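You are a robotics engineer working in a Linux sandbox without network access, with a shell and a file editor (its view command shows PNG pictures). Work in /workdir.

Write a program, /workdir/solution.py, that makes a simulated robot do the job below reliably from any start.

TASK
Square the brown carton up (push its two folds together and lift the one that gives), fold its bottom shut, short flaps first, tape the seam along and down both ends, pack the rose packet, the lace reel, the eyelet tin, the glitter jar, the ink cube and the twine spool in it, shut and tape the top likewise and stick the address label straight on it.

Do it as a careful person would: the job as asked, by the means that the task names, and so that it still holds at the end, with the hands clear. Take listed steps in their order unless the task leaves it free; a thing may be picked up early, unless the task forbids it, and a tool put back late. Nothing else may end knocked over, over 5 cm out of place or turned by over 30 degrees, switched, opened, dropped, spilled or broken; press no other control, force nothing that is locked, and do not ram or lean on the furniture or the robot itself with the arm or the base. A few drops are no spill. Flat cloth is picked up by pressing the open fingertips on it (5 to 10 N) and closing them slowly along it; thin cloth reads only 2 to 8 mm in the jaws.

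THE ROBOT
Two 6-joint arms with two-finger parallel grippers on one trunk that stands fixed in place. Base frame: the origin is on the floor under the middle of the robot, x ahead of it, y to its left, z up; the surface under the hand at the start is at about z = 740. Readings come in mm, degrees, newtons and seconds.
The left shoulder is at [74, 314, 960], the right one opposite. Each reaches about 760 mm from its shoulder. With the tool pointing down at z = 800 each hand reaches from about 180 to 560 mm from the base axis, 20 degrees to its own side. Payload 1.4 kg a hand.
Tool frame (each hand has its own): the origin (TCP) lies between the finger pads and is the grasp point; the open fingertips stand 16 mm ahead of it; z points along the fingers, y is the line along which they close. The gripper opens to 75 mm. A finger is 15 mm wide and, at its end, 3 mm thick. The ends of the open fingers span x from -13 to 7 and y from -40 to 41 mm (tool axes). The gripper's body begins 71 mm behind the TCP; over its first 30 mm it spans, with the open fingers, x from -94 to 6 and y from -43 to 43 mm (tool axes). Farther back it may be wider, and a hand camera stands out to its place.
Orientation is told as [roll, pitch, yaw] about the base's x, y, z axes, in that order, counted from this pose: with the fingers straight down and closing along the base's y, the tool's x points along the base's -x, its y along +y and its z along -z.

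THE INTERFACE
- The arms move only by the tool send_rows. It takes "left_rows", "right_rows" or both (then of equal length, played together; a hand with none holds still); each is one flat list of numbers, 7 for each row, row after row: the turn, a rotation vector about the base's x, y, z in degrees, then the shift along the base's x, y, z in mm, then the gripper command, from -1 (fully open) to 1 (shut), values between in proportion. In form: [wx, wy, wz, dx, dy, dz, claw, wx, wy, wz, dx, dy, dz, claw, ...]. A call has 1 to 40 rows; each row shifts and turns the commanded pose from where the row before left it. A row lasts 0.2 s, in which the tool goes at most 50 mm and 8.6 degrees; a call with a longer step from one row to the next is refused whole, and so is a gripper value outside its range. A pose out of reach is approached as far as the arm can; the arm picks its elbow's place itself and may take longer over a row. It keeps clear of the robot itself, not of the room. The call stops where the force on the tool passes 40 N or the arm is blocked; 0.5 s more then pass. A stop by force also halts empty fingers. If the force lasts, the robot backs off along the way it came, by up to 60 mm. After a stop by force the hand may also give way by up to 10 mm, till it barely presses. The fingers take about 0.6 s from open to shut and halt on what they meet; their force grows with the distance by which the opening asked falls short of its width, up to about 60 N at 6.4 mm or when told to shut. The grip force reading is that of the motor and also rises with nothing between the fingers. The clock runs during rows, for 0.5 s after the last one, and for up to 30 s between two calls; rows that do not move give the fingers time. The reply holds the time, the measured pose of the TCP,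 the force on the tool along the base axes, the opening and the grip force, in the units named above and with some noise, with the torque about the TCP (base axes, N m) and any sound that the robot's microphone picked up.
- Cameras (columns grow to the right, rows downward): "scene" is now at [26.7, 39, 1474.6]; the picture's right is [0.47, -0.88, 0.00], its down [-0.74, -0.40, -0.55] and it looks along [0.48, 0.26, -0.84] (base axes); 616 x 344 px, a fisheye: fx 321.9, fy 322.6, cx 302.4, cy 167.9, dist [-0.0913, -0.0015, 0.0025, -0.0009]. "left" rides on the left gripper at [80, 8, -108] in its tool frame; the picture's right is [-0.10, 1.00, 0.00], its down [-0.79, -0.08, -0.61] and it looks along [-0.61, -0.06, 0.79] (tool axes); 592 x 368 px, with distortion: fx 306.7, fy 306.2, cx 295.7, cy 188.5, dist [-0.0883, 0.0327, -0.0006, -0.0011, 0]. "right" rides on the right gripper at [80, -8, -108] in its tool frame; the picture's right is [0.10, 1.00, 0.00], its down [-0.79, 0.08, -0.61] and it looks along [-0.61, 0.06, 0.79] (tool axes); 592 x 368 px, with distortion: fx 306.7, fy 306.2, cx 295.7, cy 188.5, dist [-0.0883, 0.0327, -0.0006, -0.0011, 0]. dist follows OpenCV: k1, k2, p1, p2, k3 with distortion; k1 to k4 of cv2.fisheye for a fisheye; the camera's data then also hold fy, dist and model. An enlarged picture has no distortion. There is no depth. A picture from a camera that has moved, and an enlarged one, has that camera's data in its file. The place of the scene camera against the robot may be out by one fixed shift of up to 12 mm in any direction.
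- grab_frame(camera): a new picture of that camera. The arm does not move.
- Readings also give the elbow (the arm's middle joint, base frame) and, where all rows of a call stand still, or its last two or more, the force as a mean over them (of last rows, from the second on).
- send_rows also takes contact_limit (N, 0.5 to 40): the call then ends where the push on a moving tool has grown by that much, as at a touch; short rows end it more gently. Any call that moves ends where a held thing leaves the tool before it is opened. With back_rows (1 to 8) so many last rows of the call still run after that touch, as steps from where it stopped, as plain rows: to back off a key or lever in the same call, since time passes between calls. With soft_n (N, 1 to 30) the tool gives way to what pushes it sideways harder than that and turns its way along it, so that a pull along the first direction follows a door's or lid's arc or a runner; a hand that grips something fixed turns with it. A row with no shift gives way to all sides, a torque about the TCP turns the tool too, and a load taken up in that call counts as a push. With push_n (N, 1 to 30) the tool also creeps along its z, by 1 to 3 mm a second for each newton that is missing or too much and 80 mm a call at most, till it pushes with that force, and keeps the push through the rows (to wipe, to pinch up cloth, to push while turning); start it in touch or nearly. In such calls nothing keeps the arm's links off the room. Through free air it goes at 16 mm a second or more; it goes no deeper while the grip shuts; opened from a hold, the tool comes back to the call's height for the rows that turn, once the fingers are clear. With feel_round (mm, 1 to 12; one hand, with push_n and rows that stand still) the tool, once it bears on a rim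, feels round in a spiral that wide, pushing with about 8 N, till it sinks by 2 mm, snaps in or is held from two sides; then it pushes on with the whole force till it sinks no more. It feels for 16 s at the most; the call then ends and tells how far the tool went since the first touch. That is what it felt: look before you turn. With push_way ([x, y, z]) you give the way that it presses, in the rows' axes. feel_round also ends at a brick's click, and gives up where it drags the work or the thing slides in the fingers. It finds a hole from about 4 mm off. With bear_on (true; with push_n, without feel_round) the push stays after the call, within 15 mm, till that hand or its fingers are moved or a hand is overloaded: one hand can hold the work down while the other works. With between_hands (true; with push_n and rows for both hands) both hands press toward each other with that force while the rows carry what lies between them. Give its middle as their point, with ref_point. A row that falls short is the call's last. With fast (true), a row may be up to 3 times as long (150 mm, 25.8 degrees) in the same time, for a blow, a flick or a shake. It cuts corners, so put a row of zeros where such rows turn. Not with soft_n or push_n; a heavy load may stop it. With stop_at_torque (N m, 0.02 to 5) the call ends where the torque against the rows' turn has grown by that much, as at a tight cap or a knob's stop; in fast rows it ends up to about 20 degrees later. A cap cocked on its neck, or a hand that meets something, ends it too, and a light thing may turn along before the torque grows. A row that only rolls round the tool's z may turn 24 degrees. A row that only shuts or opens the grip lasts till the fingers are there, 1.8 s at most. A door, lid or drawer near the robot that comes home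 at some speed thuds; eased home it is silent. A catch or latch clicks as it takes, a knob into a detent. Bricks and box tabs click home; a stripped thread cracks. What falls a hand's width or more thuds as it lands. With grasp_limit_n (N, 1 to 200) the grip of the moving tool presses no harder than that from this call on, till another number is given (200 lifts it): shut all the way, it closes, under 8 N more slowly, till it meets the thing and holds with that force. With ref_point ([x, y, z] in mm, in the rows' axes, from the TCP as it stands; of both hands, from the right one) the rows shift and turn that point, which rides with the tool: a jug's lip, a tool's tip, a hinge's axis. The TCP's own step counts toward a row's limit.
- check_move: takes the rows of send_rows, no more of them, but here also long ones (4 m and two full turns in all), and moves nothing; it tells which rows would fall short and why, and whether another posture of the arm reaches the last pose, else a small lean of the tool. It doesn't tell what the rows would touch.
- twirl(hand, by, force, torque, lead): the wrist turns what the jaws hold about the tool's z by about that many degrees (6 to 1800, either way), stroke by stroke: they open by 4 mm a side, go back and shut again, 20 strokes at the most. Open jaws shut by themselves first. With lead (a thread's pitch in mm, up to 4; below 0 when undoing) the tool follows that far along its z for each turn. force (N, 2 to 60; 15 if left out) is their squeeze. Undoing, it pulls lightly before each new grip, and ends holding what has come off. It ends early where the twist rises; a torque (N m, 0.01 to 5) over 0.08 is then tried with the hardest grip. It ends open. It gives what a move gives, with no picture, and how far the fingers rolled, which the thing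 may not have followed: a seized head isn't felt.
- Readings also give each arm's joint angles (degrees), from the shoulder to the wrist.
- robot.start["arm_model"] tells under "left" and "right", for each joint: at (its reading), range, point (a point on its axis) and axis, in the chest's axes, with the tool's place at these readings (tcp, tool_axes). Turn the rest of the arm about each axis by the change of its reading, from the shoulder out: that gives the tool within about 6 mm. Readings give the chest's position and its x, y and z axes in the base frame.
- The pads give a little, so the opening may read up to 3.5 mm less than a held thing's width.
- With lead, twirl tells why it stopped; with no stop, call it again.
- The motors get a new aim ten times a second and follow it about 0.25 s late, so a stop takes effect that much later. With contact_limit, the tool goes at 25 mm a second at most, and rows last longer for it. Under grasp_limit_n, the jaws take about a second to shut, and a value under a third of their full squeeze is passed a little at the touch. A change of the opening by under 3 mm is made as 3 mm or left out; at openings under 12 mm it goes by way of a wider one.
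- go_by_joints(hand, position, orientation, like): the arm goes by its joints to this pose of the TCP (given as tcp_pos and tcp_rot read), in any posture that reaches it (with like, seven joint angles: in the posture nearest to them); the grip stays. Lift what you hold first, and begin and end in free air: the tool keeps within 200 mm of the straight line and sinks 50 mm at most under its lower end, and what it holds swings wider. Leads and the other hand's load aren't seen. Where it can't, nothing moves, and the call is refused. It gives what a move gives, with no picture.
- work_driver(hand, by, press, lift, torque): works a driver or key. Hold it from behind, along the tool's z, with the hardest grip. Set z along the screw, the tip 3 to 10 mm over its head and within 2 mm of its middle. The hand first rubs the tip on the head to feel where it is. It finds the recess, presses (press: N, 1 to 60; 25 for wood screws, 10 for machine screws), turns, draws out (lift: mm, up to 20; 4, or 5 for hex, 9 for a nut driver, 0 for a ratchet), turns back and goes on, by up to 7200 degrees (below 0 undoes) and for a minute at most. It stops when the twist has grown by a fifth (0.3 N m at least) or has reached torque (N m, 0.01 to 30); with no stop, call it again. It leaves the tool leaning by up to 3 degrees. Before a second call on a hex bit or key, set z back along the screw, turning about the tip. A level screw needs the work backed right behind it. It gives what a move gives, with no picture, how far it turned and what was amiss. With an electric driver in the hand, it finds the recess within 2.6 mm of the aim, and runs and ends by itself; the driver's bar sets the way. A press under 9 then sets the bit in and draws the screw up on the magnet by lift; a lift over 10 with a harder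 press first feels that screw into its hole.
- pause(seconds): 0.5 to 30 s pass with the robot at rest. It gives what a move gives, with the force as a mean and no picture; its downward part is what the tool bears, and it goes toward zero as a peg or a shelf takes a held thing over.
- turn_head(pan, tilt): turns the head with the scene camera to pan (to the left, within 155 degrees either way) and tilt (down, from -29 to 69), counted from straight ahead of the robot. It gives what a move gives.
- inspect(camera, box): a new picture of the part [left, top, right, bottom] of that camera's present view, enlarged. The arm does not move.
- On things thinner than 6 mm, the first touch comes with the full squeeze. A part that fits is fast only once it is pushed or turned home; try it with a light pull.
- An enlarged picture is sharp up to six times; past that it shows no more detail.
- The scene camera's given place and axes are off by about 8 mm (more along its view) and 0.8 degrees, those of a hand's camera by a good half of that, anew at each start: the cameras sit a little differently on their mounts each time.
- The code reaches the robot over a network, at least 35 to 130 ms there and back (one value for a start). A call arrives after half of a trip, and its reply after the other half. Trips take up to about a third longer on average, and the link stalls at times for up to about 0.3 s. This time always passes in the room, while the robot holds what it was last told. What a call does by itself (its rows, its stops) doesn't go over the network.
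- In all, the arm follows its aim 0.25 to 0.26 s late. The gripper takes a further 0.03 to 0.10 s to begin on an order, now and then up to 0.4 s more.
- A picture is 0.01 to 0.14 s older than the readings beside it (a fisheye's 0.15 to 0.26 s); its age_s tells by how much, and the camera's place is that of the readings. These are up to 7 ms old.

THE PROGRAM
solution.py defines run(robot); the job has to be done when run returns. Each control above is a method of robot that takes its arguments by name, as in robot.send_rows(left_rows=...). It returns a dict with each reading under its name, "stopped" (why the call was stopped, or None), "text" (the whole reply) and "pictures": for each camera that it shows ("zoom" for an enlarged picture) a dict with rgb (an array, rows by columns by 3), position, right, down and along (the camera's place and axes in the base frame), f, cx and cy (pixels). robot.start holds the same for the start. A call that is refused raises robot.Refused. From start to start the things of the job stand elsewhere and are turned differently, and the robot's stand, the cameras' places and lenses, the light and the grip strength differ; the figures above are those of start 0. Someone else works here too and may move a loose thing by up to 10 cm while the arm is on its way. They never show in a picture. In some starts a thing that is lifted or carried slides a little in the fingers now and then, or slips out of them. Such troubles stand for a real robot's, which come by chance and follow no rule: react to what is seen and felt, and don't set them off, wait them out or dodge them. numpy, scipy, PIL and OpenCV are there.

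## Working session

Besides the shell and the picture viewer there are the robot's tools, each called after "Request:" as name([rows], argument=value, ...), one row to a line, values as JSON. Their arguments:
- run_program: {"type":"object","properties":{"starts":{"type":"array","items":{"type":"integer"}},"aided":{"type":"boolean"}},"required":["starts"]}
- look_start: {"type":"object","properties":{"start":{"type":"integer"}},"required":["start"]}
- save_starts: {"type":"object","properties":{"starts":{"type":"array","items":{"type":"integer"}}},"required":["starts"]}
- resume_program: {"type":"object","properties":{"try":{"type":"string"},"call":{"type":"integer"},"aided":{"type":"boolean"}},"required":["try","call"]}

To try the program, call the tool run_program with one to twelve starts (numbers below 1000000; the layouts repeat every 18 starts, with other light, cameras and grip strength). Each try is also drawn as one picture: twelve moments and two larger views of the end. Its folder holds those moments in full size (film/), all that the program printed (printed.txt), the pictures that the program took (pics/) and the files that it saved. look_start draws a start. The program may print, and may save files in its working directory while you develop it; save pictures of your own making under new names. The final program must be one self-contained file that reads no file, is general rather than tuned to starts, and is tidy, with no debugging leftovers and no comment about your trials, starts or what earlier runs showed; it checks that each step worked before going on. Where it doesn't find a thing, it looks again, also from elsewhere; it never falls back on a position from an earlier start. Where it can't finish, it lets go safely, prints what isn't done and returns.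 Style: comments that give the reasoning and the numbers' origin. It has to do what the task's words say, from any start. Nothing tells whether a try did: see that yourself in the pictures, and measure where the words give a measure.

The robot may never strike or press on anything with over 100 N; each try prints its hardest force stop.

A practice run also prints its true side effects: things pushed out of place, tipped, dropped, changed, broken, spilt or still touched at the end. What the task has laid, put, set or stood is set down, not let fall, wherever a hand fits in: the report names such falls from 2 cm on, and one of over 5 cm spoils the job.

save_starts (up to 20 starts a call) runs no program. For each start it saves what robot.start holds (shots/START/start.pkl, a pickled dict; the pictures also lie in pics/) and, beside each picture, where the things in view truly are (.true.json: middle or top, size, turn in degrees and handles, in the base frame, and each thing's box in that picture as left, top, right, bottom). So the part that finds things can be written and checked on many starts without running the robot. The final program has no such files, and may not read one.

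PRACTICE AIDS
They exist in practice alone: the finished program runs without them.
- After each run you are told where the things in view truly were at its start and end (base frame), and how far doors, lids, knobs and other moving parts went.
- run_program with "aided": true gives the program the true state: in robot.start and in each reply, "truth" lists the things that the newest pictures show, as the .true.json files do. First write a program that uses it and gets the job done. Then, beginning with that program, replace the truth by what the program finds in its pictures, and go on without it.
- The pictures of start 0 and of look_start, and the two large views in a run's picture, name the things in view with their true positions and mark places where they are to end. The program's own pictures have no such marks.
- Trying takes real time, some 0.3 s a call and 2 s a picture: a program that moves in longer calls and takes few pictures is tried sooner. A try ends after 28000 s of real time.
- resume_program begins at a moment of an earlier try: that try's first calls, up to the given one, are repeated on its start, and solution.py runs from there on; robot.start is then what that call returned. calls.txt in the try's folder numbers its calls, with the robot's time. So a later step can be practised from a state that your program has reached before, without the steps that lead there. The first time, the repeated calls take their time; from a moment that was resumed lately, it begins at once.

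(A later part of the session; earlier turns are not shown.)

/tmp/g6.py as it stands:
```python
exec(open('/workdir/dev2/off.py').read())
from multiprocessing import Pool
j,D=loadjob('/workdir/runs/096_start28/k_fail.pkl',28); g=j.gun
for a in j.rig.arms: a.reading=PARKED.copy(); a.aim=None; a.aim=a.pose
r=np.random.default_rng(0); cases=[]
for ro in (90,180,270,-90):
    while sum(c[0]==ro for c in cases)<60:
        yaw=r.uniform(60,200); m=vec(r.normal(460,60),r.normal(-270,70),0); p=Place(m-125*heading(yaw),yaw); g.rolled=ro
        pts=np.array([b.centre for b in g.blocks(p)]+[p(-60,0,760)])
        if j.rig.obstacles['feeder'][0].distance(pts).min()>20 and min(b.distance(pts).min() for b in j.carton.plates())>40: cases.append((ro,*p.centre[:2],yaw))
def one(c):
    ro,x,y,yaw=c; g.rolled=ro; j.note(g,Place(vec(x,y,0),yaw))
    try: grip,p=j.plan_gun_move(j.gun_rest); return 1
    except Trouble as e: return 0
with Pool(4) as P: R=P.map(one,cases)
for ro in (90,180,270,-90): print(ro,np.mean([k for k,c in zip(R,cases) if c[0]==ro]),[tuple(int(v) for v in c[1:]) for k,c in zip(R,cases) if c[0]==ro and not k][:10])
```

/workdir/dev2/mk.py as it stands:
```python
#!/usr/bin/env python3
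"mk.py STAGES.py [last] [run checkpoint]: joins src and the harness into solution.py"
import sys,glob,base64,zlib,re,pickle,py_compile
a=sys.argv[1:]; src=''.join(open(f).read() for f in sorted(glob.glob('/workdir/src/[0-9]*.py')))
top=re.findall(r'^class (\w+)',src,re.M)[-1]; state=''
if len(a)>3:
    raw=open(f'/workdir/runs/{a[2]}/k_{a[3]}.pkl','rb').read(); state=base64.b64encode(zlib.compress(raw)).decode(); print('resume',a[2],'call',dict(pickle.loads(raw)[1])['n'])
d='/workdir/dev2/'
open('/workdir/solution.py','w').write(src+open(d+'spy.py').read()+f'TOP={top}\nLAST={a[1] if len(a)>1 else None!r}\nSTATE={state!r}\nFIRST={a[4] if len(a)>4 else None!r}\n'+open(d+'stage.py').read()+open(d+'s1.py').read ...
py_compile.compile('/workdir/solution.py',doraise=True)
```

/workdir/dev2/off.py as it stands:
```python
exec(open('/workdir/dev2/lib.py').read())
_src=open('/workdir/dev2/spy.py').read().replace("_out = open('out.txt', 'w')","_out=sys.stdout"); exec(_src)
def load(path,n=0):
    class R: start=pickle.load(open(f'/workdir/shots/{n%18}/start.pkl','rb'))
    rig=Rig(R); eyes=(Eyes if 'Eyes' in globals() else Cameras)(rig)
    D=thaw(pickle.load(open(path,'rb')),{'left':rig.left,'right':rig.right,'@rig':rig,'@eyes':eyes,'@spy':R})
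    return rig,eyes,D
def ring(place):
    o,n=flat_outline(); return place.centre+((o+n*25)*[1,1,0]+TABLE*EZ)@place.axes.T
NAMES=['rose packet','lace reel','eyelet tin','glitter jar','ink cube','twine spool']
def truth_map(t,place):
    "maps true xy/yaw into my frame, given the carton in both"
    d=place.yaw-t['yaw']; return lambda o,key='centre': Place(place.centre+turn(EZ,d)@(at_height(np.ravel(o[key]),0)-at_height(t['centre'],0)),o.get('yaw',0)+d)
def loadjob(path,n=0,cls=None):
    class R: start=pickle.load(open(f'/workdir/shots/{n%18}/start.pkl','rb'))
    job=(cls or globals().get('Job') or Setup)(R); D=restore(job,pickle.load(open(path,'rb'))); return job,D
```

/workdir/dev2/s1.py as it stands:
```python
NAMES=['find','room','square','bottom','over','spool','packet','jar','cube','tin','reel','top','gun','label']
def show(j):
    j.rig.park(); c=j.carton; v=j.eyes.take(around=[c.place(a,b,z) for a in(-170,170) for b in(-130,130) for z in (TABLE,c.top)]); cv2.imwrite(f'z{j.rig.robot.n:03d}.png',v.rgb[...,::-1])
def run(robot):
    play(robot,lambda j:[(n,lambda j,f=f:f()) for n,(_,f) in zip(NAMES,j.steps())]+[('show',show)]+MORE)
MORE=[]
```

```bash
cd /workdir/dev2; time python3 /tmp/g6.py; nproc; cat ../src/11_fold.py
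```

```text
90 0.8833333333333333 [(596, -167, 194), (631, -231, 195), (581, -262, 180), (644, -236, 197), (749, -208, 174), (639, -251, 192), (617, -444, 141)]
180 0.9666666666666667 [(648, -258, 197), (656, -225, 190)]
270 0.8333333333333334 [(643, -251, 193), (658, -210, 191), (611, -166, 198), (592, -174, 198), (655, -191, 184), (609, -412, 123), (597, -464, 145), (585, -449, 191), (618, -457, 175), (579, -267, 179)]
-90 0.95 [(675, -263, 164), (617, -238, 83), (672, -233, 156)]
2


# ------------------------------------------------------------- standing up, folding flaps

PINCH = 20                            # N on the board


class Folding(Squaring):
    """Stands the carton up, turns it and folds its upper flaps.

    A hand can only push a flap sideways, for the far flap is out of reach from behind.  So the
    short flaps are folded with the carton crosswise, and the long ones after a quarter turn.
    """

    def pinch(self, aim, depth):
        """Takes a flap with the left hand."""
        rig, arm = self.rig, self.left
        rig.travel(arm, aim.back(depth), 48)
        rig.move(arm, aim.back(depth / 2))
        rig.settle(arm, within=1.5)
        rig.move(arm, aim)
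        if not 1.5 < rig.grip(arm, 0, PINCH) < 6:
            self.unpinch(-depth * aim.axes[:, 2])
            raise Trouble("the fingers missed the carton's flap")

    def unpinch(self, retreat):
        self.rig.grip(self.left, 45)
        self.rig.shift(self.left, retreat)

    def stand_up(self):
        """Lifts the lying tube by its upper bottom flap and sets it on end, bottom up."""
        place, corner = self.carton.place, self.carton.corner
        middle = place(WIDTH / 2 * cos(corner), 0, TABLE + BOARD + WIDTH / 2)
        tip = place(20 + WIDTH * cos(corner), -110, TABLE + WIDTH * sin(corner) + 1.5 * BOARD)
        flat = tool_axes(place.v * cos(50) + place.u * sin(50), -place.u)      # in the flap's plane

        def carrying(tipped, share, lift):
            rotation = turn(EZ, share * (-90 - place.yaw)) @ turn(-place.u, tipped)
            height = TABLE + (LONG_WALL / 2 + FLAP) * sin(tipped) + (WIDTH / 2 + BOARD) * cos(tipped) + lift
            centre = at_height(middle + share * (self.work - middle), height)
            return Aim(centre + rotation @ (tip - middle), rotation @ flat).pushing(1.1 * EZ, centre)

        # The hand cannot lie level here, so it bends the flap up till the tube follows.
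        self.pinch(Aim(tip, turn(-place.u, 18) @ flat), 52)
        self.mark("pinched")
        stages = ((14, 0, 6), (25, 0.3, 15), (45, 0.7, 22), (65, 1, 22), (85, 1, 20), (90, 1, 15))
        self.rig.move(self.left, *[carrying(*stage) for stage in stages], step=12)
        self.rig.move(self.left, carrying(90, 1, 1).slack(), step=4)
        self.unpinch(42 * EZ + 50 * EY)
        self.note_carton(Carton(Place(self.work, -90), corner=corner))
        self.see_carton(["corner"])

    def erect(self):
        if self.carton.corner > 7:                              # not the first go
            place = self.carton.place if self.carton.lying else self.flat_place
            self.see_carton(["corner"], [Carton(Place(self.work, -90))]
                            + [Carton(place, lying=True, corner=corner) for corner in (3, 20, 40, 65, 90)])
        if self.carton.lying and self.carton.corner < 82:
            self.square_up()
        if self.carton.lying:
            self.stand_up()

    def on_flap(self, outward, hinge, radius, angle, lean, camera_side, force, away=0):
        """A shut hand on a flap that is folded in by `angle`, `radius` from its hinge."""
        along, normal = EZ * cos(angle) - outward * sin(angle), outward * cos(angle) + EZ * sin(angle)
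        tip = hinge + radius * along + (4 + away) * normal
        return Aim(tip, leaning(-outward, lean, camera_side)).pushing(-force * normal)

    def on_shorts(self, angles, away=0):
        carton, paths = self.carton, {}
        for arm in self.rig.arms:
            outward = carton.place.u * arm.side * np.sign(carton.place.u[1])
            hinge = carton.place(0, 0, carton.middle + SHORT_WALL / 2) + outward * (LENGTH + BOARD) / 2
            # The hand rights itself to stay off the rim, but leans enough to clear the other hand.
            paths[arm] = [self.on_flap(outward, hinge, 62, angle, np.interp(angle, (0, 90, 130, 150, 170), (55, 35, 30, 22, 12)),
                                       outward, 0 if away else np.interp(angle, (0, 60), (0, 3.5)),
                                       away + np.interp(angle, (100, 140), (0, 3))) for angle in angles]
        return paths

    def fold_shorts(self, deepest):
        """A crease keeps about 0.6 of the angle it was held at, so the flaps go far into the box."""
        rig = self.rig
        self.see_carton()
        for arm, (aim,) in self.on_shorts([0], 40).items():
            rig.travel(arm, aim, 0)
        rig.follow(self.on_shorts([0, 15, 30, 45, 60, 75, 90, 105, 120, 135, 147, deepest]), step=7)
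        rig.wait(10)
        self.mark("shorts")
        rig.follow(self.on_shorts([147, 135, 120, 105, 90]), step=10)
        rig.follow(self.on_shorts([80, 60], 25), step=12)
        self.note_carton(self.carton.but(short=(92, 92)))

    def bring(self, yaw, centre, lift):
        """Takes the standing carton to a place, crosswise (yaw 90) or lengthwise (180).

        It is held by the long flap that is on the far side in the one, on the left in the other.
        """
        end = Place(centre, yaw)

        def holding(share, up):
            place = Place(start.centre + share * (end.centre - start.centre), start.yaw + share * (end.yaw - start.yaw))
            return Aim(place(20, -(WIDTH + BOARD) / 2, self.carton.rim + FLAP - 24 + up), leaning(-place.u, 50))

        for _ in range(3):
            seen = self.see_carton().place
            start = Place(seen.centre, 135 + wrap(seen.yaw - 135, 180))
            distance, twist = start.off(end)
            if distance < 14 and twist < 6:
                return
            self.pinch(holding(0, 0), 75)
            self.rig.move(self.left, *[holding(share, lift) for share in np.linspace(0, 1, 7)], step=12)
            self.rig.move(self.left, holding(1, 0), step=4)
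            self.unpinch(42 * EZ + 50 * end.u)
            self.note_carton(self.carton.but(place=Place(end.centre, seen.yaw + end.yaw - start.yaw)))
        raise Trouble("the carton does not stay where it is put")

    def seam(self):
        """The carton's place with u pointing away from the robot."""
        return Place(self.carton.place.centre, wrap(self.carton.place.yaw, 180))

    def on_longs(self, arms, angles, away=0):
        place, paths = self.seam(), {}
        for arm in arms:
            outward = place.v * arm.side
            hinge = place(0, arm.side * (WIDTH + BOARD) / 2, self.carton.rim)
            paths[arm] = [self.on_flap(outward, hinge, 55, angle, np.interp(angle, (0, 90), (55, 40)), -place.u,
                                       0 if away else np.interp(angle, (0, 60, 80, 90), (0, 4, 6, 10)), away) for angle in angles]
        return paths

    def fold_longs(self, *arms, start=0):
        """Takes the long flaps on these hands' sides down, and keeps them down."""
        for arm, (aim,) in self.on_longs(arms, [start], 40).items():
            self.rig.travel(arm, aim, 0)
        self.rig.follow(self.on_longs(arms, [angle for angle in (0, 15, 30, 45, 60, 70, 80, 90) if angle >= start]), step=6, rest=2)
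        self.mark("longs")

    def see_longs(self):
        """How far the long flap on each hand's side is folded: not yet, sprung back, or taped."""
        carton = self.carton.but(place=self.seam())
        pairs = [*itertools.product((0, 52), repeat=2), (90, 90)]
        return dict(zip((self.right, self.left), self.see_carton(["long"], [carton.but(long=pair) for pair in pairs]).long))

    def crease_longs(self):
        """Folds both long flaps and lets them spring back, for only a look tells whether they went
        down: one that jams on a short flap just pushes the carton aside."""
        self.fold_longs(*self.rig.arms)
        self.rig.wait(3)
        self.rig.follow(self.on_longs(self.rig.arms, [75, 60, 45]))
        self.rig.follow(self.on_longs(self.rig.arms, [40], 35))

    def astride(self, across, above, force=0):
        """The left hand with one open finger on each long flap, near the robot's end of the seam."""
        return self.pressing(self.seam(), (-77, across + 5, self.carton.top - 2 + above), -35, 35).pushing(-force * EZ)

    def hold_shut(self, folded):
        """Ends with the left hand holding both long flaps down.  The one that is folded farther goes
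        first; it keeps the short flaps out of the other's way."""
        rig, left, right = self.rig, self.left, self.right
        for arm in sorted(rig.arms, key=lambda arm: -folded[arm]):
            self.fold_longs(arm, start=45 if folded[arm] > 30 else 0)
        rig.move(left, *self.on_longs([left], [75, 60])[left], *self.on_longs([left], [50], 35)[left], step=10)
        left.jaws = FULL_OPEN
        rig.move(left, self.astride(8, 80), step=20)
        rig.move(left, self.astride(8, 35), self.astride(0, 1), self.astride(0, 0, 14), step=5, rest=1)
        self.mark("astride")
        if left.lag[2] > 6 and norm(left.lag) > 13:             # on shut flaps it rests at most 5 mm high
            raise Trouble("the long flaps do not go down")
        self.note_carton(self.carton.but(long=(90, 90)))
        rig.move(right, right.aim.slack().shifted(25 * EZ - 10 * self.seam().v), step=6)
        rig.shift(right, 40 * EZ - 120 * self.seam().v, step=25)

    def slide_to(self, goal):
        """Puts the carton lengthwise again once its long flaps are folded and offer no hold."""
        place, hold = self.seam(), ((0, 5, self.carton.top), -35, 35)
        self.rig.travel(self.left, self.pressing(place, *hold).shifted(85 * EZ), FULL_OPEN)
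        self.drag(self.left, place, goal, hold, 12)
        self.note_carton(self.carton.but(place=goal))
        self.see_longs()
real	1m30.202s
user	2m58.077s
sys	0m0.414s
```

```bash
cd /workdir/dev2; cat ../src/13_pack.py ../src/14_label.py
```

```text
# ------------------------------------------------------------------- turning over, packing

FLOOR = TABLE + 2 * BOARD
GRAVITY_CENTRE = 66.0                 # above the bottom of the open carton, from its plates' areas


# The short flaps will sweep both ends of the box, so everything goes across its middle: four things
# on the floor and two on top of them.  For each: u (to the right) and v (away from the robot) where
# it is set down, the height above the floor that it stands at, and how the hand has to lean there
# (to the right, and away) to get its camera and its wrist between the flaps.  The hand cannot get
# to the long walls, so the first two are then pushed there, to the v that is given last.
PLACES = {"twine spool": (0, 6, -2, 5, 6, 62), "rose packet": (3, -12, 0, 7, 1, -59),
          "glitter jar": (-10, 3, -1, 2, 6, None), "ink cube": (36, 9, 0, 20, 8, None),
          "eyelet tin": (-4, 33, 36, 2, 13, None), "lace reel": (-4, -33, 36, 4, -10, None)}


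class Packing(Taping):
    """Turns the carton right way up and fills it."""

    def quarter_turn(self):
        """Tips the carton away from the robot, squeezed between the two hands' shut fingertips.

        They hold it at its centre of gravity, so their friction is enough for it to follow as they
        twist by 77 degrees; the table does the rest.  Returns where the hands left that centre.
        """
        rig, place, height = self.rig, self.seam(), LENGTH / 2 + BOARD
        # Of the spots that are held: u, and how far ahead the edge is that the carton tips over.
        along, ahead = (self.off_middle(), GRAVITY_CENTRE) if self.carton.on_end else (0, height)
        inward = {arm: -arm.side * place.v for arm in rig.arms}
        spots = {arm: place(along, 0, TABLE) - (WIDTH / 2 + BOARD + 1) * way for arm, way in inward.items()}

        def aim(arm, u, z, twist, out=0, force=0):
            return Aim(spots[arm] + u * place.u + z * EZ - out * inward[arm],
                       turn(place.v, twist) @ leaning(inward[arm], 48, -place.u)).pushing(force * inward[arm])

        def both(*stages, **options):
            rig.follow({arm: [aim(arm, *stage) for stage in stages] for arm in rig.arms}, **options)

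        for arm in rig.arms:
            rig.travel(arm, aim(arm, 0, height + 15, -55, 28), 0)
        both((0, height, -55, 8))
        rig.settle(*rig.arms, within=1.5)
        both((0, height, -55), (0, height, -55, -2, 3), step=3, rest=1)
        for arm, way in inward.items():
            spots[arm] = spots[arm] + way * ((arm.pose.tip - spots[arm]) @ way)
        both((0, height, -55, 0, 15), step=4, rest=1)
        summit = np.degrees(np.arctan2(ahead, height))
        both(*[(-angle / 2.5, 8 + ahead * sin(min(angle, summit)) + height * cos(min(angle, summit)), angle - 55, 0, 15)
               for angle in (0, 15, 30, 45, 60, 77)], step=6)
        self.mark("turned")
        both((-22, ahead + 27, 22, 0, 15), (0, ahead + 2, 22, 0, 15), step=4, rest=1)
        self.mark("landed")
        if max((arm.lag @ way for arm, way in inward.items())) > 12:
            raise Trouble("the carton slipped from between the hands")
        both((0, ahead + 2, 22), (0, ahead + 2, 22, 10), step=4)
        both((0, ahead + 30, 0, 40))
        return place(along, 0, 0)

    def off_middle(self):
        """Where the centre of gravity lies along u when the carton stands on end."""
        return (LONG_WALL + BOARD) / 2 - GRAVITY_CENTRE

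    def turn_over(self):
        """Bottom up and right way up, the carton has the same outline; only the tape tells which it is."""
        held = self.carton.place.centre
        for _ in range(5):
            place, corner = Place(held, self.seam().yaw), self.carton.corner
            shut = Carton(place, corner=corner, short=(90, 90), long=(90, 90))
            self.see_carton(["corner"], [shut, shut.but(place=Place(place(-self.off_middle(), 0, 0), place.yaw), on_end=True)])
            if not self.carton.on_end and self.taped_share() < 0.5:
                self.note_carton(Carton(self.carton.place, corner=self.carton.corner, shut_below=True))
                return self.see_carton(["corner"])
            held = self.quarter_turn()
        raise Trouble("the carton does not turn over")

    def crosswise(self):
        """The carton's place with u to the right."""
        return Place(self.carton.place.centre, -90 + wrap(self.carton.place.yaw + 90, 180))

    def way_in(self, aim):
        """Aims from above the flaps down to near one in the box.  High up, the hand must lean to reach."""
        outward, box = unit(at_height(aim.tip - self.left.points[0], 0)), self.crosswise()
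        # It comes in a little aside, so that neither its camera nor its back can land on a flap.
        near = aim.shifted(30 * EZ + np.interp((aim.tip - box.centre) @ box.u, (36, 60), (11, -6)) * box.u)
        return [Aim(at_height(near.tip + share * (box.centre - near.tip), TABLE + z), turn(np.cross(outward, EZ), lean) @ aim.axes)
                for z, lean, share in ((235, 16, 0.5), (165, 5, 0.3), (115, 0, 0))] + [near]

    def box_axes(self, lean, roll):
        u = self.crosswise().u
        return turn(u, roll) @ leaning(u, lean)

    def in_box(self, grasp):
        """The aim that sets a held thing on its place, tilted as far as the hand leans otherwise than it did."""
        box, thing = self.crosswise(), grasp.thing
        u, v, height, lean, roll, _ = PLACES[thing.name]
        upright = grasp.at(Place(ZERO, box.yaw - grasp.yaw), 0)
        rotation = self.box_axes(lean, roll) @ upright.axes.T
        foot = box(u, v, FLOOR + height + thing.size[0] / 2 * norm(rotation[:2, 2]))
        return Aim(foot + rotation @ upright.tip, rotation @ upright.axes)

    def take_for_packing(self, thing):
        """Picks a thing up with a lean that suits its place in the box, if need be after moving it."""
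        box, lean, moved = self.crosswise(), PLACES[thing.name][3], False
        round_carton = [Block(box(200, 0, TABLE), box.axes, (LENGTH / 2 + 255, 190, 50))]
        for _ in range(7):
            grasp = next((g for g in self.grasps(self.left, thing, thing.place, lean) if abs(g.pitch - lean) < 17), None)
            if grasp and (moved or grasp.merit > 2):
                if self.pick(grasp):
                    return grasp
            elif self.move_aside(thing, round_carton) or grasp:
                moved = True
            else:
                break
        raise Trouble(f"the left hand gets no hold on the {thing.name}")

    def set_in_box(self, thing):
        """Leaves the hand in the box, above the thing, and returns the aim at which it let go."""
        rig, arm = self.rig, self.left
        grasp = self.take_for_packing(thing)
        self.see_carton(park=False)
        aim = self.in_box(grasp)
        way = self.way_in(aim)
        rig.travel(arm, way[0])
        self.check_hold(grasp)
        rig.move(arm, *way[1:3], step=15)
        rig.settle(arm, within=1.5)
        rig.move(arm, way[3], aim.shifted(12 * EZ), step=8)
        rig.move(arm, aim.shifted(-EZ), step=3)
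        self.mark("set")
        rig.grip(arm, thing.size[1] + 6)
        arm.release()
        self.note(thing, None)
        rig.move(arm, aim.shifted(22 * EZ), way[3], step=8)
        return aim

    def pushes(self, thing, u, v):
        """Pairs of aims between which the shut fingers push a thing from a spot to its place in the box:
        with their sloping backs to a wall, and with their flat sides out of the right flap's way."""
        def touching(point, u, v):
            axes = self.box_axes(np.interp(u + point[0], (-20, 29, 60, 85), (0, 18, 36, 44)), np.interp(v, (-58, -30, -4, 16, 56), (-17, -2, 0, 10, 20)))
            return Aim(self.crosswise()(u, v, FLOOR + top) - axes @ point, axes)

        goal, _, height, _, _, wall = PLACES[thing.name]
        (length, width, _), top, pairs = thing.size / 2, height + thing.height, []
        if wall and abs(wall) - abs(v) > 5:
            side = np.sign(wall)
            pairs.append([touching(vec(-3, 7 * side, -11), u, at - side * width) for at in (v - 6 * side, wall + 2 * side)])
        elif u + length > LENGTH / 2 - np.sqrt(FLAP**2 - (SHORT_WALL - BOARD / 2 - top)**2):
            pairs.append([touching(vec(6, 0, -11), at + length, np.clip(v, -54, 54)) for at in (u + 9, goal)])
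        return pairs

    def push(self, start, end, inside):
        """Makes one such push, and leaves the hand above where it ended."""
        rig, arm, way = self.rig, self.left, self.way_in(start)
        if not inside:
            rig.travel(arm, way[0], 0)
            rig.move(arm, *way[1:3], step=15)
        if arm.jaws:
            rig.grip(arm, 0)
        rig.move(arm, way[3], start.shifted(16 * EZ), start, step=8)
        rig.move(arm, end, step=4)
        rig.settle(arm, within=1.5)
        self.mark("pushed")
        clear = end.shifted(6 * EZ + 5 * unit(start.tip - end.tip))
        rig.move(arm, clear, self.way_in(clear)[3], step=8)
        return clear

    def see_in_box(self, thing):
        """A thing's u and v in the box, or None.  The near flap hides it from the scene camera."""
        for v, roll in ((20, 20), (-15, 5)):                     # what glares from one side may not from another
            box = self.crosswise()
            self.rig.travel(self.left, Aim(box(-30, v, TABLE + 240), turn(box.u, roll) @ leaning(heading(box.yaw + 15), 20 - roll)), FULL_OPEN)
            view = self.eyes.take(self.left)
            found = self.eyes.find(view, thing, box.centre, 100, base=FLOOR + PLACES[thing.name][2])
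            self.packed(thing, view, found)
            self.see_carton()
            if found:
                return tuple((found.centre - self.carton.place.centre) @ self.crosswise().axes)[:2]
        return None

    def pack(self, thing):
        # Nearer than for taping, so that the hand reaches into the carton upright.
        station = vec(max(345, self.rig.terrain.near_edge + 65), max(self.work[1], -25), 0)
        try:
            self.find_fallen()
        except Trouble:
            if not thing.fallen:
                raise
            self.note(thing, None)                               # it is not on the table, so it fell into the carton
        spot = None
        for _ in range(3):
            self.bring(90, station, 2)                           # pushing may have shifted it
            last = None
            if thing.place:
                last, spot = self.set_in_box(thing), PLACES[thing.name][:2]
            for start, end in self.pushes(thing, *spot) if spot else ():
                last = self.push(start, end, inside=last is not None)
            if last:
                self.rig.move(self.left, *self.way_in(last)[::-1], step=20)
            spot = self.see_in_box(thing)
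            if spot is None:
                print(f"The {thing.name} should be in the carton, but does not show upright there.")
            if spot is None or not self.pushes(thing, *spot):
                return

    def packed(self, *a):
        pass


# ------------------------------------------------------------------------------ the label

class Labelling(Packing):
    """Sticks the label where the instruction card shows it: lengthwise, midway along one flap."""

    skew = 0                          # of the fingers on the label, in its plane

    def at_feeder(self, skew, u=0, above=0):
        feeder = self.feeder()
        return Aim(feeder(u - 45, 0, TABLE + self.label.height + above), leaning(feeder.u, 65, -feeder.v) @ turn(EY, skew))

    def take_label(self):
        """Pinches the 22 mm that jut out of the feeder, and peels the rest off."""
        rig, arm = self.rig, self.right
        self.look_for(self.label)
        self.skew = max((0, -8, 8, -16, 16, -24, 24), key=lambda skew: min(5, arm.room(self.at_feeder(skew, -70, 130))))
        at = functools.partial(self.at_feeder, self.skew)
        rig.travel(arm, at(-50, 12), 30)
        rig.move(arm, at(-20))
        rig.settle(arm)
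        rig.move(arm, at(), step=5)
        rig.settle(arm, within=1.2)
        rig.grip(arm, 0, PINCH)
        self.mark("label")
        rig.move(arm, at(0, 15), at(-10, 50), step=4)
        rig.move(arm, at(-70, 130))
        arm.take(self.label, vec((0, 0, 35, 42), (0, 20, 80, 45)))
        rig.obstacles[self.label.name] = []
        if arm.width < 0.2:
            arm.release()
            raise Trouble("the fingers missed the label")

    def lay_label(self):
        """The drooping far edge sticks first; the hand then swings down round it and slips out."""
        rig, arm, place = self.rig, self.right, self.seam()

        def at(u, above):
            return Aim(place(u, -43, self.carton.top + above), leaning(place.u, 62, -place.v) @ turn(EY, self.skew))

        rig.travel(arm, at(-15, 125))
        rig.move(arm, at(-15, 85))
        rig.settle(arm)
        rig.move(arm, at(-19, 64), at(-29, 45), at(-37, 25), at(-42, 9), step=3)
        arm.jaws = 12
        arm.release()
        rig.move(arm, at(-42, 14), rest=5)
        rig.move(arm, at(-55, 13), at(-75, 14), step=3)
        rig.move(arm, at(-110, 70))

    def label_on_carton(self):
        place, top = self.see_carton().place, self.carton.top
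        view = self.eyes.take(around=[place(u, v, top) for u in (-140, 140) for v in (-110, 110)])
        return self.eyes.find(view, self.label, place.centre, 80, base=top - self.label.height)

    def stick_label(self):
        rig, arm = self.rig, self.right
        if not self.label_on_carton():
            if not arm.held or arm.width < 0.2:
                self.take_label()
            self.lay_label()
        found = self.label_on_carton()
        if not found:
            raise Trouble("the label is not on the carton")
        place = Place(found.centre, wrap(found.yaw, 180))
        # Dabs, for wiping would drag the carton along.
        dabs = [self.pressing(place, (u, 0, self.carton.top), 0, 15) for u in np.linspace(46, -46, 5)]
        rig.travel(arm, dabs[0].shifted(60 * EZ), 44)
        for aim in dabs:
            rig.move(arm, aim.shifted(8 * EZ))
            rig.bear(arm, aim, -10 * EZ)
            self.mark("dab")
            rig.lift_off(arm, 10 * EZ)
        rig.shift(arm, 50 * EZ)
        askew = abs(wrap(place.yaw - self.carton.place.yaw, 180))
        if askew > 5:
            print(f"The label sits {askew:.0f} degrees askew.")
```

```bash
cd /workdir; ls runs | grep -E '^09[0-8]' | tr '\n' ' '; cd dev2; ./mk.py s1.py; cat sm; cat spy.py
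```

```text
090_start29 090_start40 091_start20 091_start21 091_start24 091_start25 091_start27 091_start28 091_start30 091_start31 091_start33 091_start34 092_start47 092_start58 093_start47 094_start47 094_start58 095_start18 095_start19 095_start23 095_start58 096_start18 096_start20 096_start21 096_start24 096_start25 096_start27 096_start28 096_start30 096_start31 096_start33 096_start34 096_start58 097_start28 098_start28 #!/bin/bash
# sm RUN: one-glance summary of all starts of a run
for d in /workdir/runs/$1_start*; do echo "## $(basename $d) $(grep '^==' $d/out.txt | tail -1) $(tail -1 $d/out.txt) $(grep -o 'rips [0-9]*' $d/out.txt | uniq | tr '\n' ' ')"; grep -A1 "PRINT\|!" $d/out.txt | grep "PRINT\| line\|!" | cut -c1-${2:-170}; done


# ---- dev harness
import pickle, builtins, time, base64, traceback, json
np.set_printoptions(precision=1, suppress=True, linewidth=200)
_out = open('out.txt', 'w')
def log(*a): builtins.print(*a, file=_out, flush=True)
class Spy:
    def __init__(s, robot, n=0):
        s.robot, s.n, s.start, s.Refused = robot, n, robot.start, robot.Refused
        s.truth, s.clock, s.now = {}, robot.start.get('clock', 0), {}; s.note(robot.start)
    def note(s, r):
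        if r.get('truth'):
            s.now = {t['name']: t for t in r['truth']}; s.truth.update(s.now)
        s.clock = r.get('clock', s.clock)
        for l in r.get('text', '').split('\n'):
            if 'out of reach' in l: log('   !', s.n, l[:160])
        if r.get('stopped'): log('   ! stopped', s.n, str(r['stopped'])[:100])
    def __getattr__(s, name):
        f = getattr(s.robot, name)
        def call(**k):
            s.n += 1; r = f(**k); s.note(r); return r
        return call
def freeze(o):
    if isinstance(o, Spy): return ('@spy',)
    if isinstance(o, Arm): return ('@arm', o.name)
    if isinstance(o, Rig): return ('@rig',)
    if type(o).__name__ in ('Cameras', 'Eyes', 'TrueEyes'): return ('@eyes',)
    if isinstance(o, functools.partial): return None
    if isinstance(o, dict): return ('@dict', [(freeze(k), freeze(v)) for k, v in o.items()])
    if isinstance(o, (list, tuple)): return ('@list' if isinstance(o, list) else '@tuple', [freeze(v) for v in o])
    if hasattr(o, '__dict__') and type(o).__name__ in globals(): return ('@obj', type(o).__name__, freeze(vars(o)))
    return o
def thaw(o, refs):
    if not isinstance(o, tuple): return o
    if o[0] == '@dict': return {thaw(k, refs): thaw(v, refs) for k, v in o[1]}
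    if o[0] == '@list': return [thaw(v, refs) for v in o[1]]
    if o[0] == '@tuple': return tuple(thaw(v, refs) for v in o[1])
    if o[0] == '@obj':
        x = object.__new__(globals()[o[1]]); vars(x).update(thaw(o[2], refs)); return x
    return refs[o[-1]]
def restore(job, frozen):
    rig=job.rig; D=thaw(frozen,{'left':rig.left,'right':rig.right,'@rig':rig,'@eyes':job.eyes,'@spy':rig.robot})
    fresh={t.name:t for t in things_of_the_job()}
    for t in D['job']['items']+[D['job']['gun'],D['job']['label']]: p=t.place; vars(t).update(vars(fresh[t.name])); t.place=p
    vars(job).update(D['job']); vars(rig).update(D['rig']); vars(job.eyes).update(D['eyes'])
    for a,v in zip(rig.arms,D['arms']): vars(a).update(v)
    return D
```

Request:
run_program(starts=[109,113,116,119,122,125,108,110,111,112,114,115], aided=true)

```text
start 109: the program ran to its end; ended at 1605 s after 820 calls; force stops 0; side effects: none; picture: runs/111_start109/film.png
truly, at the start (base frame, mm): brown carton middle [454.0, 7.0, 742.0], turned -78.0 degrees; rose packet middle [617.0, 363.0, 757.0], turned 134.0 degrees; brown carton inside top [410.0, -2.0, 828.0], turned -78.0 degrees; lace reel middle [335.0, 168.0, 753.0], turned 90.0 degrees; eyelet tin middle [420.0, 217.0, 753.0], turned 70.0 degrees; glitter jar middle [414.0, 353.0, 759.0], turned 172.0 degrees; ink cube middle [559.0, 221.0, 752.0], turned 86.0 degrees; twine spool middle [633.0, 150.0, 759.0], turned -155.0 degrees; address label middle [711.0, -242.0, 815.0], turned -111.0 degrees; brown carton back bottom flap middle [397.0, -178.0, 752.0], turned to 0.0 degrees (shut 90.0, open 0.0); brown carton front bottom flap middle [362.0, -12.0, 742.0], turned to 0.0 degrees (shut 90.0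, open 0.0); brown carton left bottom flap middle [359.0, 24.0, 749.0], turned to 0.0 degrees (shut 90.0, open 0.0); brown carton back wall middle [488.0, -159.0, 752.0], turned to 178.0 degrees (shut 90.0, open 0.0); brown carton left wall middle [447.0, 42.0, 749.0], turned to 2.0 degrees (shut 90.0, open 0.0); second stapler arm middle [466.0, 435.0, 781.0], turned to -0.0 degrees (shut 0.0, open 9.0); stapler middle [465.0, 435.0, 756.0], turned -5.0 degrees
truly, at the end (base frame, mm): brown carton middle [399.0, -62.0, 792.0], turned 178.0 degrees; rose packet middle [400.0, -34.0, 764.0], turned -3.0 degrees; brown carton inside top [401.0, 24.0, 748.0], turned 178.0 degrees; lace reel middle [393.0, -6.0, 795.0], turned 53.0 degrees; eyelet tin middle [397.0, 59.0, 795.0], turned 109.0 degrees; glitter jar middle [387.0, 31.0, 763.0], turned 162.0 degrees; ink cube middle [435.0, 34.0, 759.0], turned 88.0 degrees; twine spool middle [402.0, 86.0, 762.0], turned -138.0 degrees; address label middle [399.0, -17.0, 845.0], turned -91.0 degrees; second stapler arm middle [466.0, 435.0, 781.0], turned to -0.0 degrees (shut 0.0, open 9.0); red tape gun middle [448.0, -458.0, 769.0], turned 2.0 degrees; parcel tape roll middle [485.0, -640.0, 764.0], turned -90.0 degrees
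truly, parts that move: brown carton back bottom flap turns from 90 (shut) to 0 (open) degrees: 0 at the start, -13.2 to 90.4 on the way, 90 at the end; brown carton front bottom flap turns from 90 (shut) to 0 (open) degrees: 0 at the start, -0.1 to 90.4 on the way, 90 at the end; brown carton left bottom flap turns from 90 (shut) to 0 (open) degrees: 0 at the start, 0 to 158.5 on the way, 89.7 at the end; brown carton back wall turns from 90 (shut) to 0 (open) degrees: 178 at the start, 45 to 178 on the way, 92.3 at the end; brown carton left wall turns from 90 (shut) to 0 (open) degrees: 2 at the start, 2 to 135 on the way, 87.7 at the end; second stapler arm turns from 0 (shut) to 9 (open) degrees: -0 at the start, -0 to -0 on the way, -0 at the end; brown carton back top flap turns from 90 (shut) to 0 (open) degrees: 0 at the start, -0.6 to 90.4 on the way, 90.4 at the end; brown carton front top flap turns from 90 (shut) to 0 (open) degrees: 0 at the start, 0 to 90.4 on the way, 90.4 at the end

start 113: the program ran to its end; ended at 1803 s after 853 calls; force stops 0; side effects: none; picture: runs/111_start113/film.png
truly, at the start (base frame, mm): brown carton middle [382.0, -89.0, 742.0], turned -97.0 degrees; rose packet middle [446.0, 140.0, 757.0], turned 75.0 degrees; brown carton inside top [337.0, -84.0, 828.0], turned -97.0 degrees; lace reel middle [260.0, 131.0, 753.0], turned -15.0 degrees; eyelet tin middle [345.0, 174.0, 753.0], turned 109.0 degrees; glitter jar middle [508.0, 296.0, 759.0], turned -116.0 degrees; ink cube middle [610.0, 64.0, 752.0], turned 134.0 degrees; twine spool middle [527.0, 140.0, 759.0], turned 74.0 degrees; address label middle [630.0, -285.0, 815.0], turned -85.0 degrees; brown carton front bottom flap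 middle [288.0, -78.0, 742.0], turned to 0.0 degrees (shut 90.0, open 0.0); brown carton left bottom flap middle [296.0, -44.0, 749.0], turned to 0.0 degrees (shut 90.0, open 0.0); brown carton back bottom flap middle [269.0, -247.0, 752.0], turned to 0.0 degrees (shut 90.0, open 0.0); brown carton left wall middle [386.0, -54.0, 749.0], turned to 2.0 degrees (shut 90.0, open 0.0); brown carton back wall middle [362.0, -258.0, 752.0], turned to 178.0 degrees (shut 90.0, open 0.0); brown carton front top flap middle [475.0, -100.0, 742.0], turned to 0.0 degrees (shut 90.0, open 0.0); brown carton left top flap middle [475.0, -64.0, 749.0], turned to 0.0 degrees (shut 90.0, open 0.0)
truly, at the end (base frame, mm): brown carton middle [437.0, -76.0, 792.0], turned 178.0 degrees; rose packet middle [438.0, -49.0, 764.0], turned 178.0 degrees; brown carton inside top [440.0, 10.0, 748.0], turned 178.0 degrees; lace reel middle [429.0, -21.0, 795.0], turned -78.0 degrees; eyelet tin middle [437.0, 44.0, 795.0], turned 102.0 degrees; glitter jar middle [426.0, 14.0, 763.0], turned -118.0 degrees; ink cube middle [474.0, 19.0, 759.0], turned 177.0 degrees; twine spool middle [441.0, 73.0, 762.0], turned 23.0 degrees; address label middle [630.0, -285.0, 815.0], turned -85.0 degrees; second stapler arm middle [416.0, 385.0, 781.0], turned to -0.0 degrees (shut 0.0, open 9.0); parcel tape roll middle [435.0, -690.0, 764.0], turned -90.0 degrees; red tape gun middle [362.0, -355.0, 769.0], turned 61.0 degrees; stapler middle [415.0, 385.0, 756.0], turned -5.0 degrees
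truly, parts that move: brown carton front bottom flap turns from 90 (shut) to 0 (open) degrees: 0 at the start, -0.1 to 90.4 on the way, 90 at the end; brown carton left bottom flap turns from 90 (shut) to 0 (open) degrees: 0 at the start, 0 to 160.1 on the way, 89.7 at the end; brown carton back bottom flap turns from 90 (shut) to 0 (open) degrees: 0 at the start, -12.7 to 90.5 on the way, 90 at the end; brown carton left wall turns from 90 (shut) to 0 (open) degrees: 2 at the start, 2 to 135 on the way, 87.8 at the end; brown carton back wall turns from 90 (shut) to 0 (open) degrees: 178 at the start, 45 to 178 on the way, 92.2 at the end; brown carton front top flap turns from 90 (shut) to 0 (open) degrees: 0 at the start, 0 to 90.4 on the way, 53.5 at the end; brown carton left top flap turns from 90 (shut) to 0 (open) degrees: 0 at the start, 0 to 156.7 on the way, 95.3 at the end; second stapler arm turns from 0 (shut) to 9 (open) degrees: -0 at the start, -0 to -0 on the way, -0 at the end

start 116: the program ran to its end; ended at 1872 s after 921 calls; force stops 0; side effects: none; picture: runs/111_start116/film.png
truly, at the start (base frame, mm): rose packet middle [439.0, 13.0, 757.0], turned 17.0 degrees; brown carton inside top [399.0, -180.0, 828.0], turned -106.0 degrees; lace reel middle [314.0, 35.0, 753.0], turned 154.0 degrees; eyelet tin middle [280.0, 141.0, 753.0], turned 138.0 degrees; glitter jar middle [381.0, 131.0, 759.0], turned 12.0 degrees; ink cube middle [624.0, -254.0, 752.0], turned 113.0 degrees; twine spool middle [541.0, -8.0, 759.0], turned -46.0 degrees; second stapler arm middle [416.0, 285.0, 781.0], turned to -0.0 degrees (shut 0.0, open 9.0); stapler middle [415.0, 285.0, 756.0], turned -5.0 degrees; brown carton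 front bottom flap middle [352.0, -166.0, 742.0], turned to 0.0 degrees (shut 90.0, open 0.0); brown carton left bottom flap middle [366.0, -134.0, 749.0], turned to 0.0 degrees (shut 90.0, open 0.0); brown carton back bottom flap middle [304.0, -329.0, 752.0], turned to 0.0 degrees (shut 90.0, open 0.0); brown carton left wall middle [452.0, -159.0, 749.0], turned to 2.0 degrees (shut 90.0, open 0.0); brown carton back wall middle [394.0, -356.0, 752.0], turned to 178.0 degrees (shut 90.0, open 0.0); brown carton left top flap middle [538.0, -184.0, 749.0], turned to 0.0 degrees (shut 90.0, open 0.0); brown carton front top flap middle [532.0, -219.0, 742.0], turned to 0.0 degrees (shut 90.0, open 0.0)
truly, at the end (base frame, mm): brown carton middle [405.0, -67.0, 792.0], turned 177.0 degrees; rose packet middle [409.0, -39.0, 764.0], turned -3.0 degrees; brown carton inside top [411.0, 20.0, 748.0], turned 177.0 degrees; lace reel middle [406.0, -11.0, 795.0], turned -163.0 degrees; eyelet tin middle [408.0, 54.0, 795.0], turned 80.0 degrees; glitter jar middle [396.0, 25.0, 763.0], turned 53.0 degrees; ink cube middle [444.0, 27.0, 759.0], turned 85.0 degrees; twine spool middle [412.0, 82.0, 762.0], turned 4.0 degrees; address label middle [657.0, -388.0, 815.0], turned -104.0 degrees; red tape gun middle [348.0, -358.0, 769.0], turned 62.0 degrees
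truly, parts that move: second stapler arm turns from 0 (shut) to 9 (open) degrees: -0 at the start, -0 to -0 on the way, -0 at the end; brown carton front bottom flap turns from 90 (shut) to 0 (open) degrees: 0 at the start, -0.1 to 90.4 on the way, 90 at the end; brown carton left bottom flap turns from 90 (shut) to 0 (open) degrees: 0 at the start, -0.1 to 157.8 on the way, 89.7 at the end; brown carton back bottom flap turns from 90 (shut) to 0 (open) degrees: 0 at the start, -12.6 to 90.4 on the way, 90 at the end; brown carton left wall turns from 90 (shut) to 0 (open) degrees: 2 at the start, 2 to 128.6 on the way, 87.7 at the end; brown carton back wall turns from 90 (shut) to 0 (open) degrees: 178 at the start, 45 to 178 on the way, 92.3 at the end; brown carton left top flap turns from 90 (shut) to 0 (open) degrees: 0 at the start, 0 to 159.1 on the way, 96.8 at the end; brown carton front top flap turns from 90 (shut) to 0 (open) degrees: 0 at the start, 0 to 90.4 on the way, 53.5 at the end

start 119: the program ran to its end; ended at 1708 s after 868 calls; force stops 0; side effects: none; picture: runs/111_start119/film.png
truly, at the start (base frame, mm): brown carton middle [443.0, 57.0, 742.0], turned -103.0 degrees; rose packet middle [652.0, 161.0, 757.0], turned 89.0 degrees; brown carton inside top [399.0, 66.0, 828.0], turned -103.0 degrees; lace reel middle [484.0, 319.0, 753.0], turned 60.0 degrees; eyelet tin middle [329.0, 282.0, 753.0], turned -167.0 degrees; glitter jar middle [486.0, 235.0, 759.0], turned 110.0 degrees; ink cube middle [664.0, 12.0, 752.0], turned 163.0 degrees; twine spool middle [613.0, 270.0, 759.0], turned -22.0 degrees; address label middle [748.0, -164.0, 815.0], turned -88.0 degrees; brown carton back bottom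 flap middle [314.0, -89.0, 752.0], turned to 0.0 degrees (shut 90.0, open 0.0); brown carton back wall middle [406.0, -109.0, 752.0], turned to 178.0 degrees (shut 90.0, open 0.0); brown carton front bottom flap middle [351.0, 77.0, 742.0], turned to 0.0 degrees (shut 90.0, open 0.0); brown carton left bottom flap middle [363.0, 110.0, 749.0], turned to 0.0 degrees (shut 90.0, open 0.0); brown carton left wall middle [450.0, 91.0, 749.0], turned to 2.0 degrees (shut 90.0, open 0.0); brown carton back top flap middle [498.0, -130.0, 752.0], turned to 0.0 degrees (shut 90.0, open 0.0); brown carton front top flap middle [534.0, 36.0, 742.0], turned to 0.0 degrees (shut 90.0, open 0.0)
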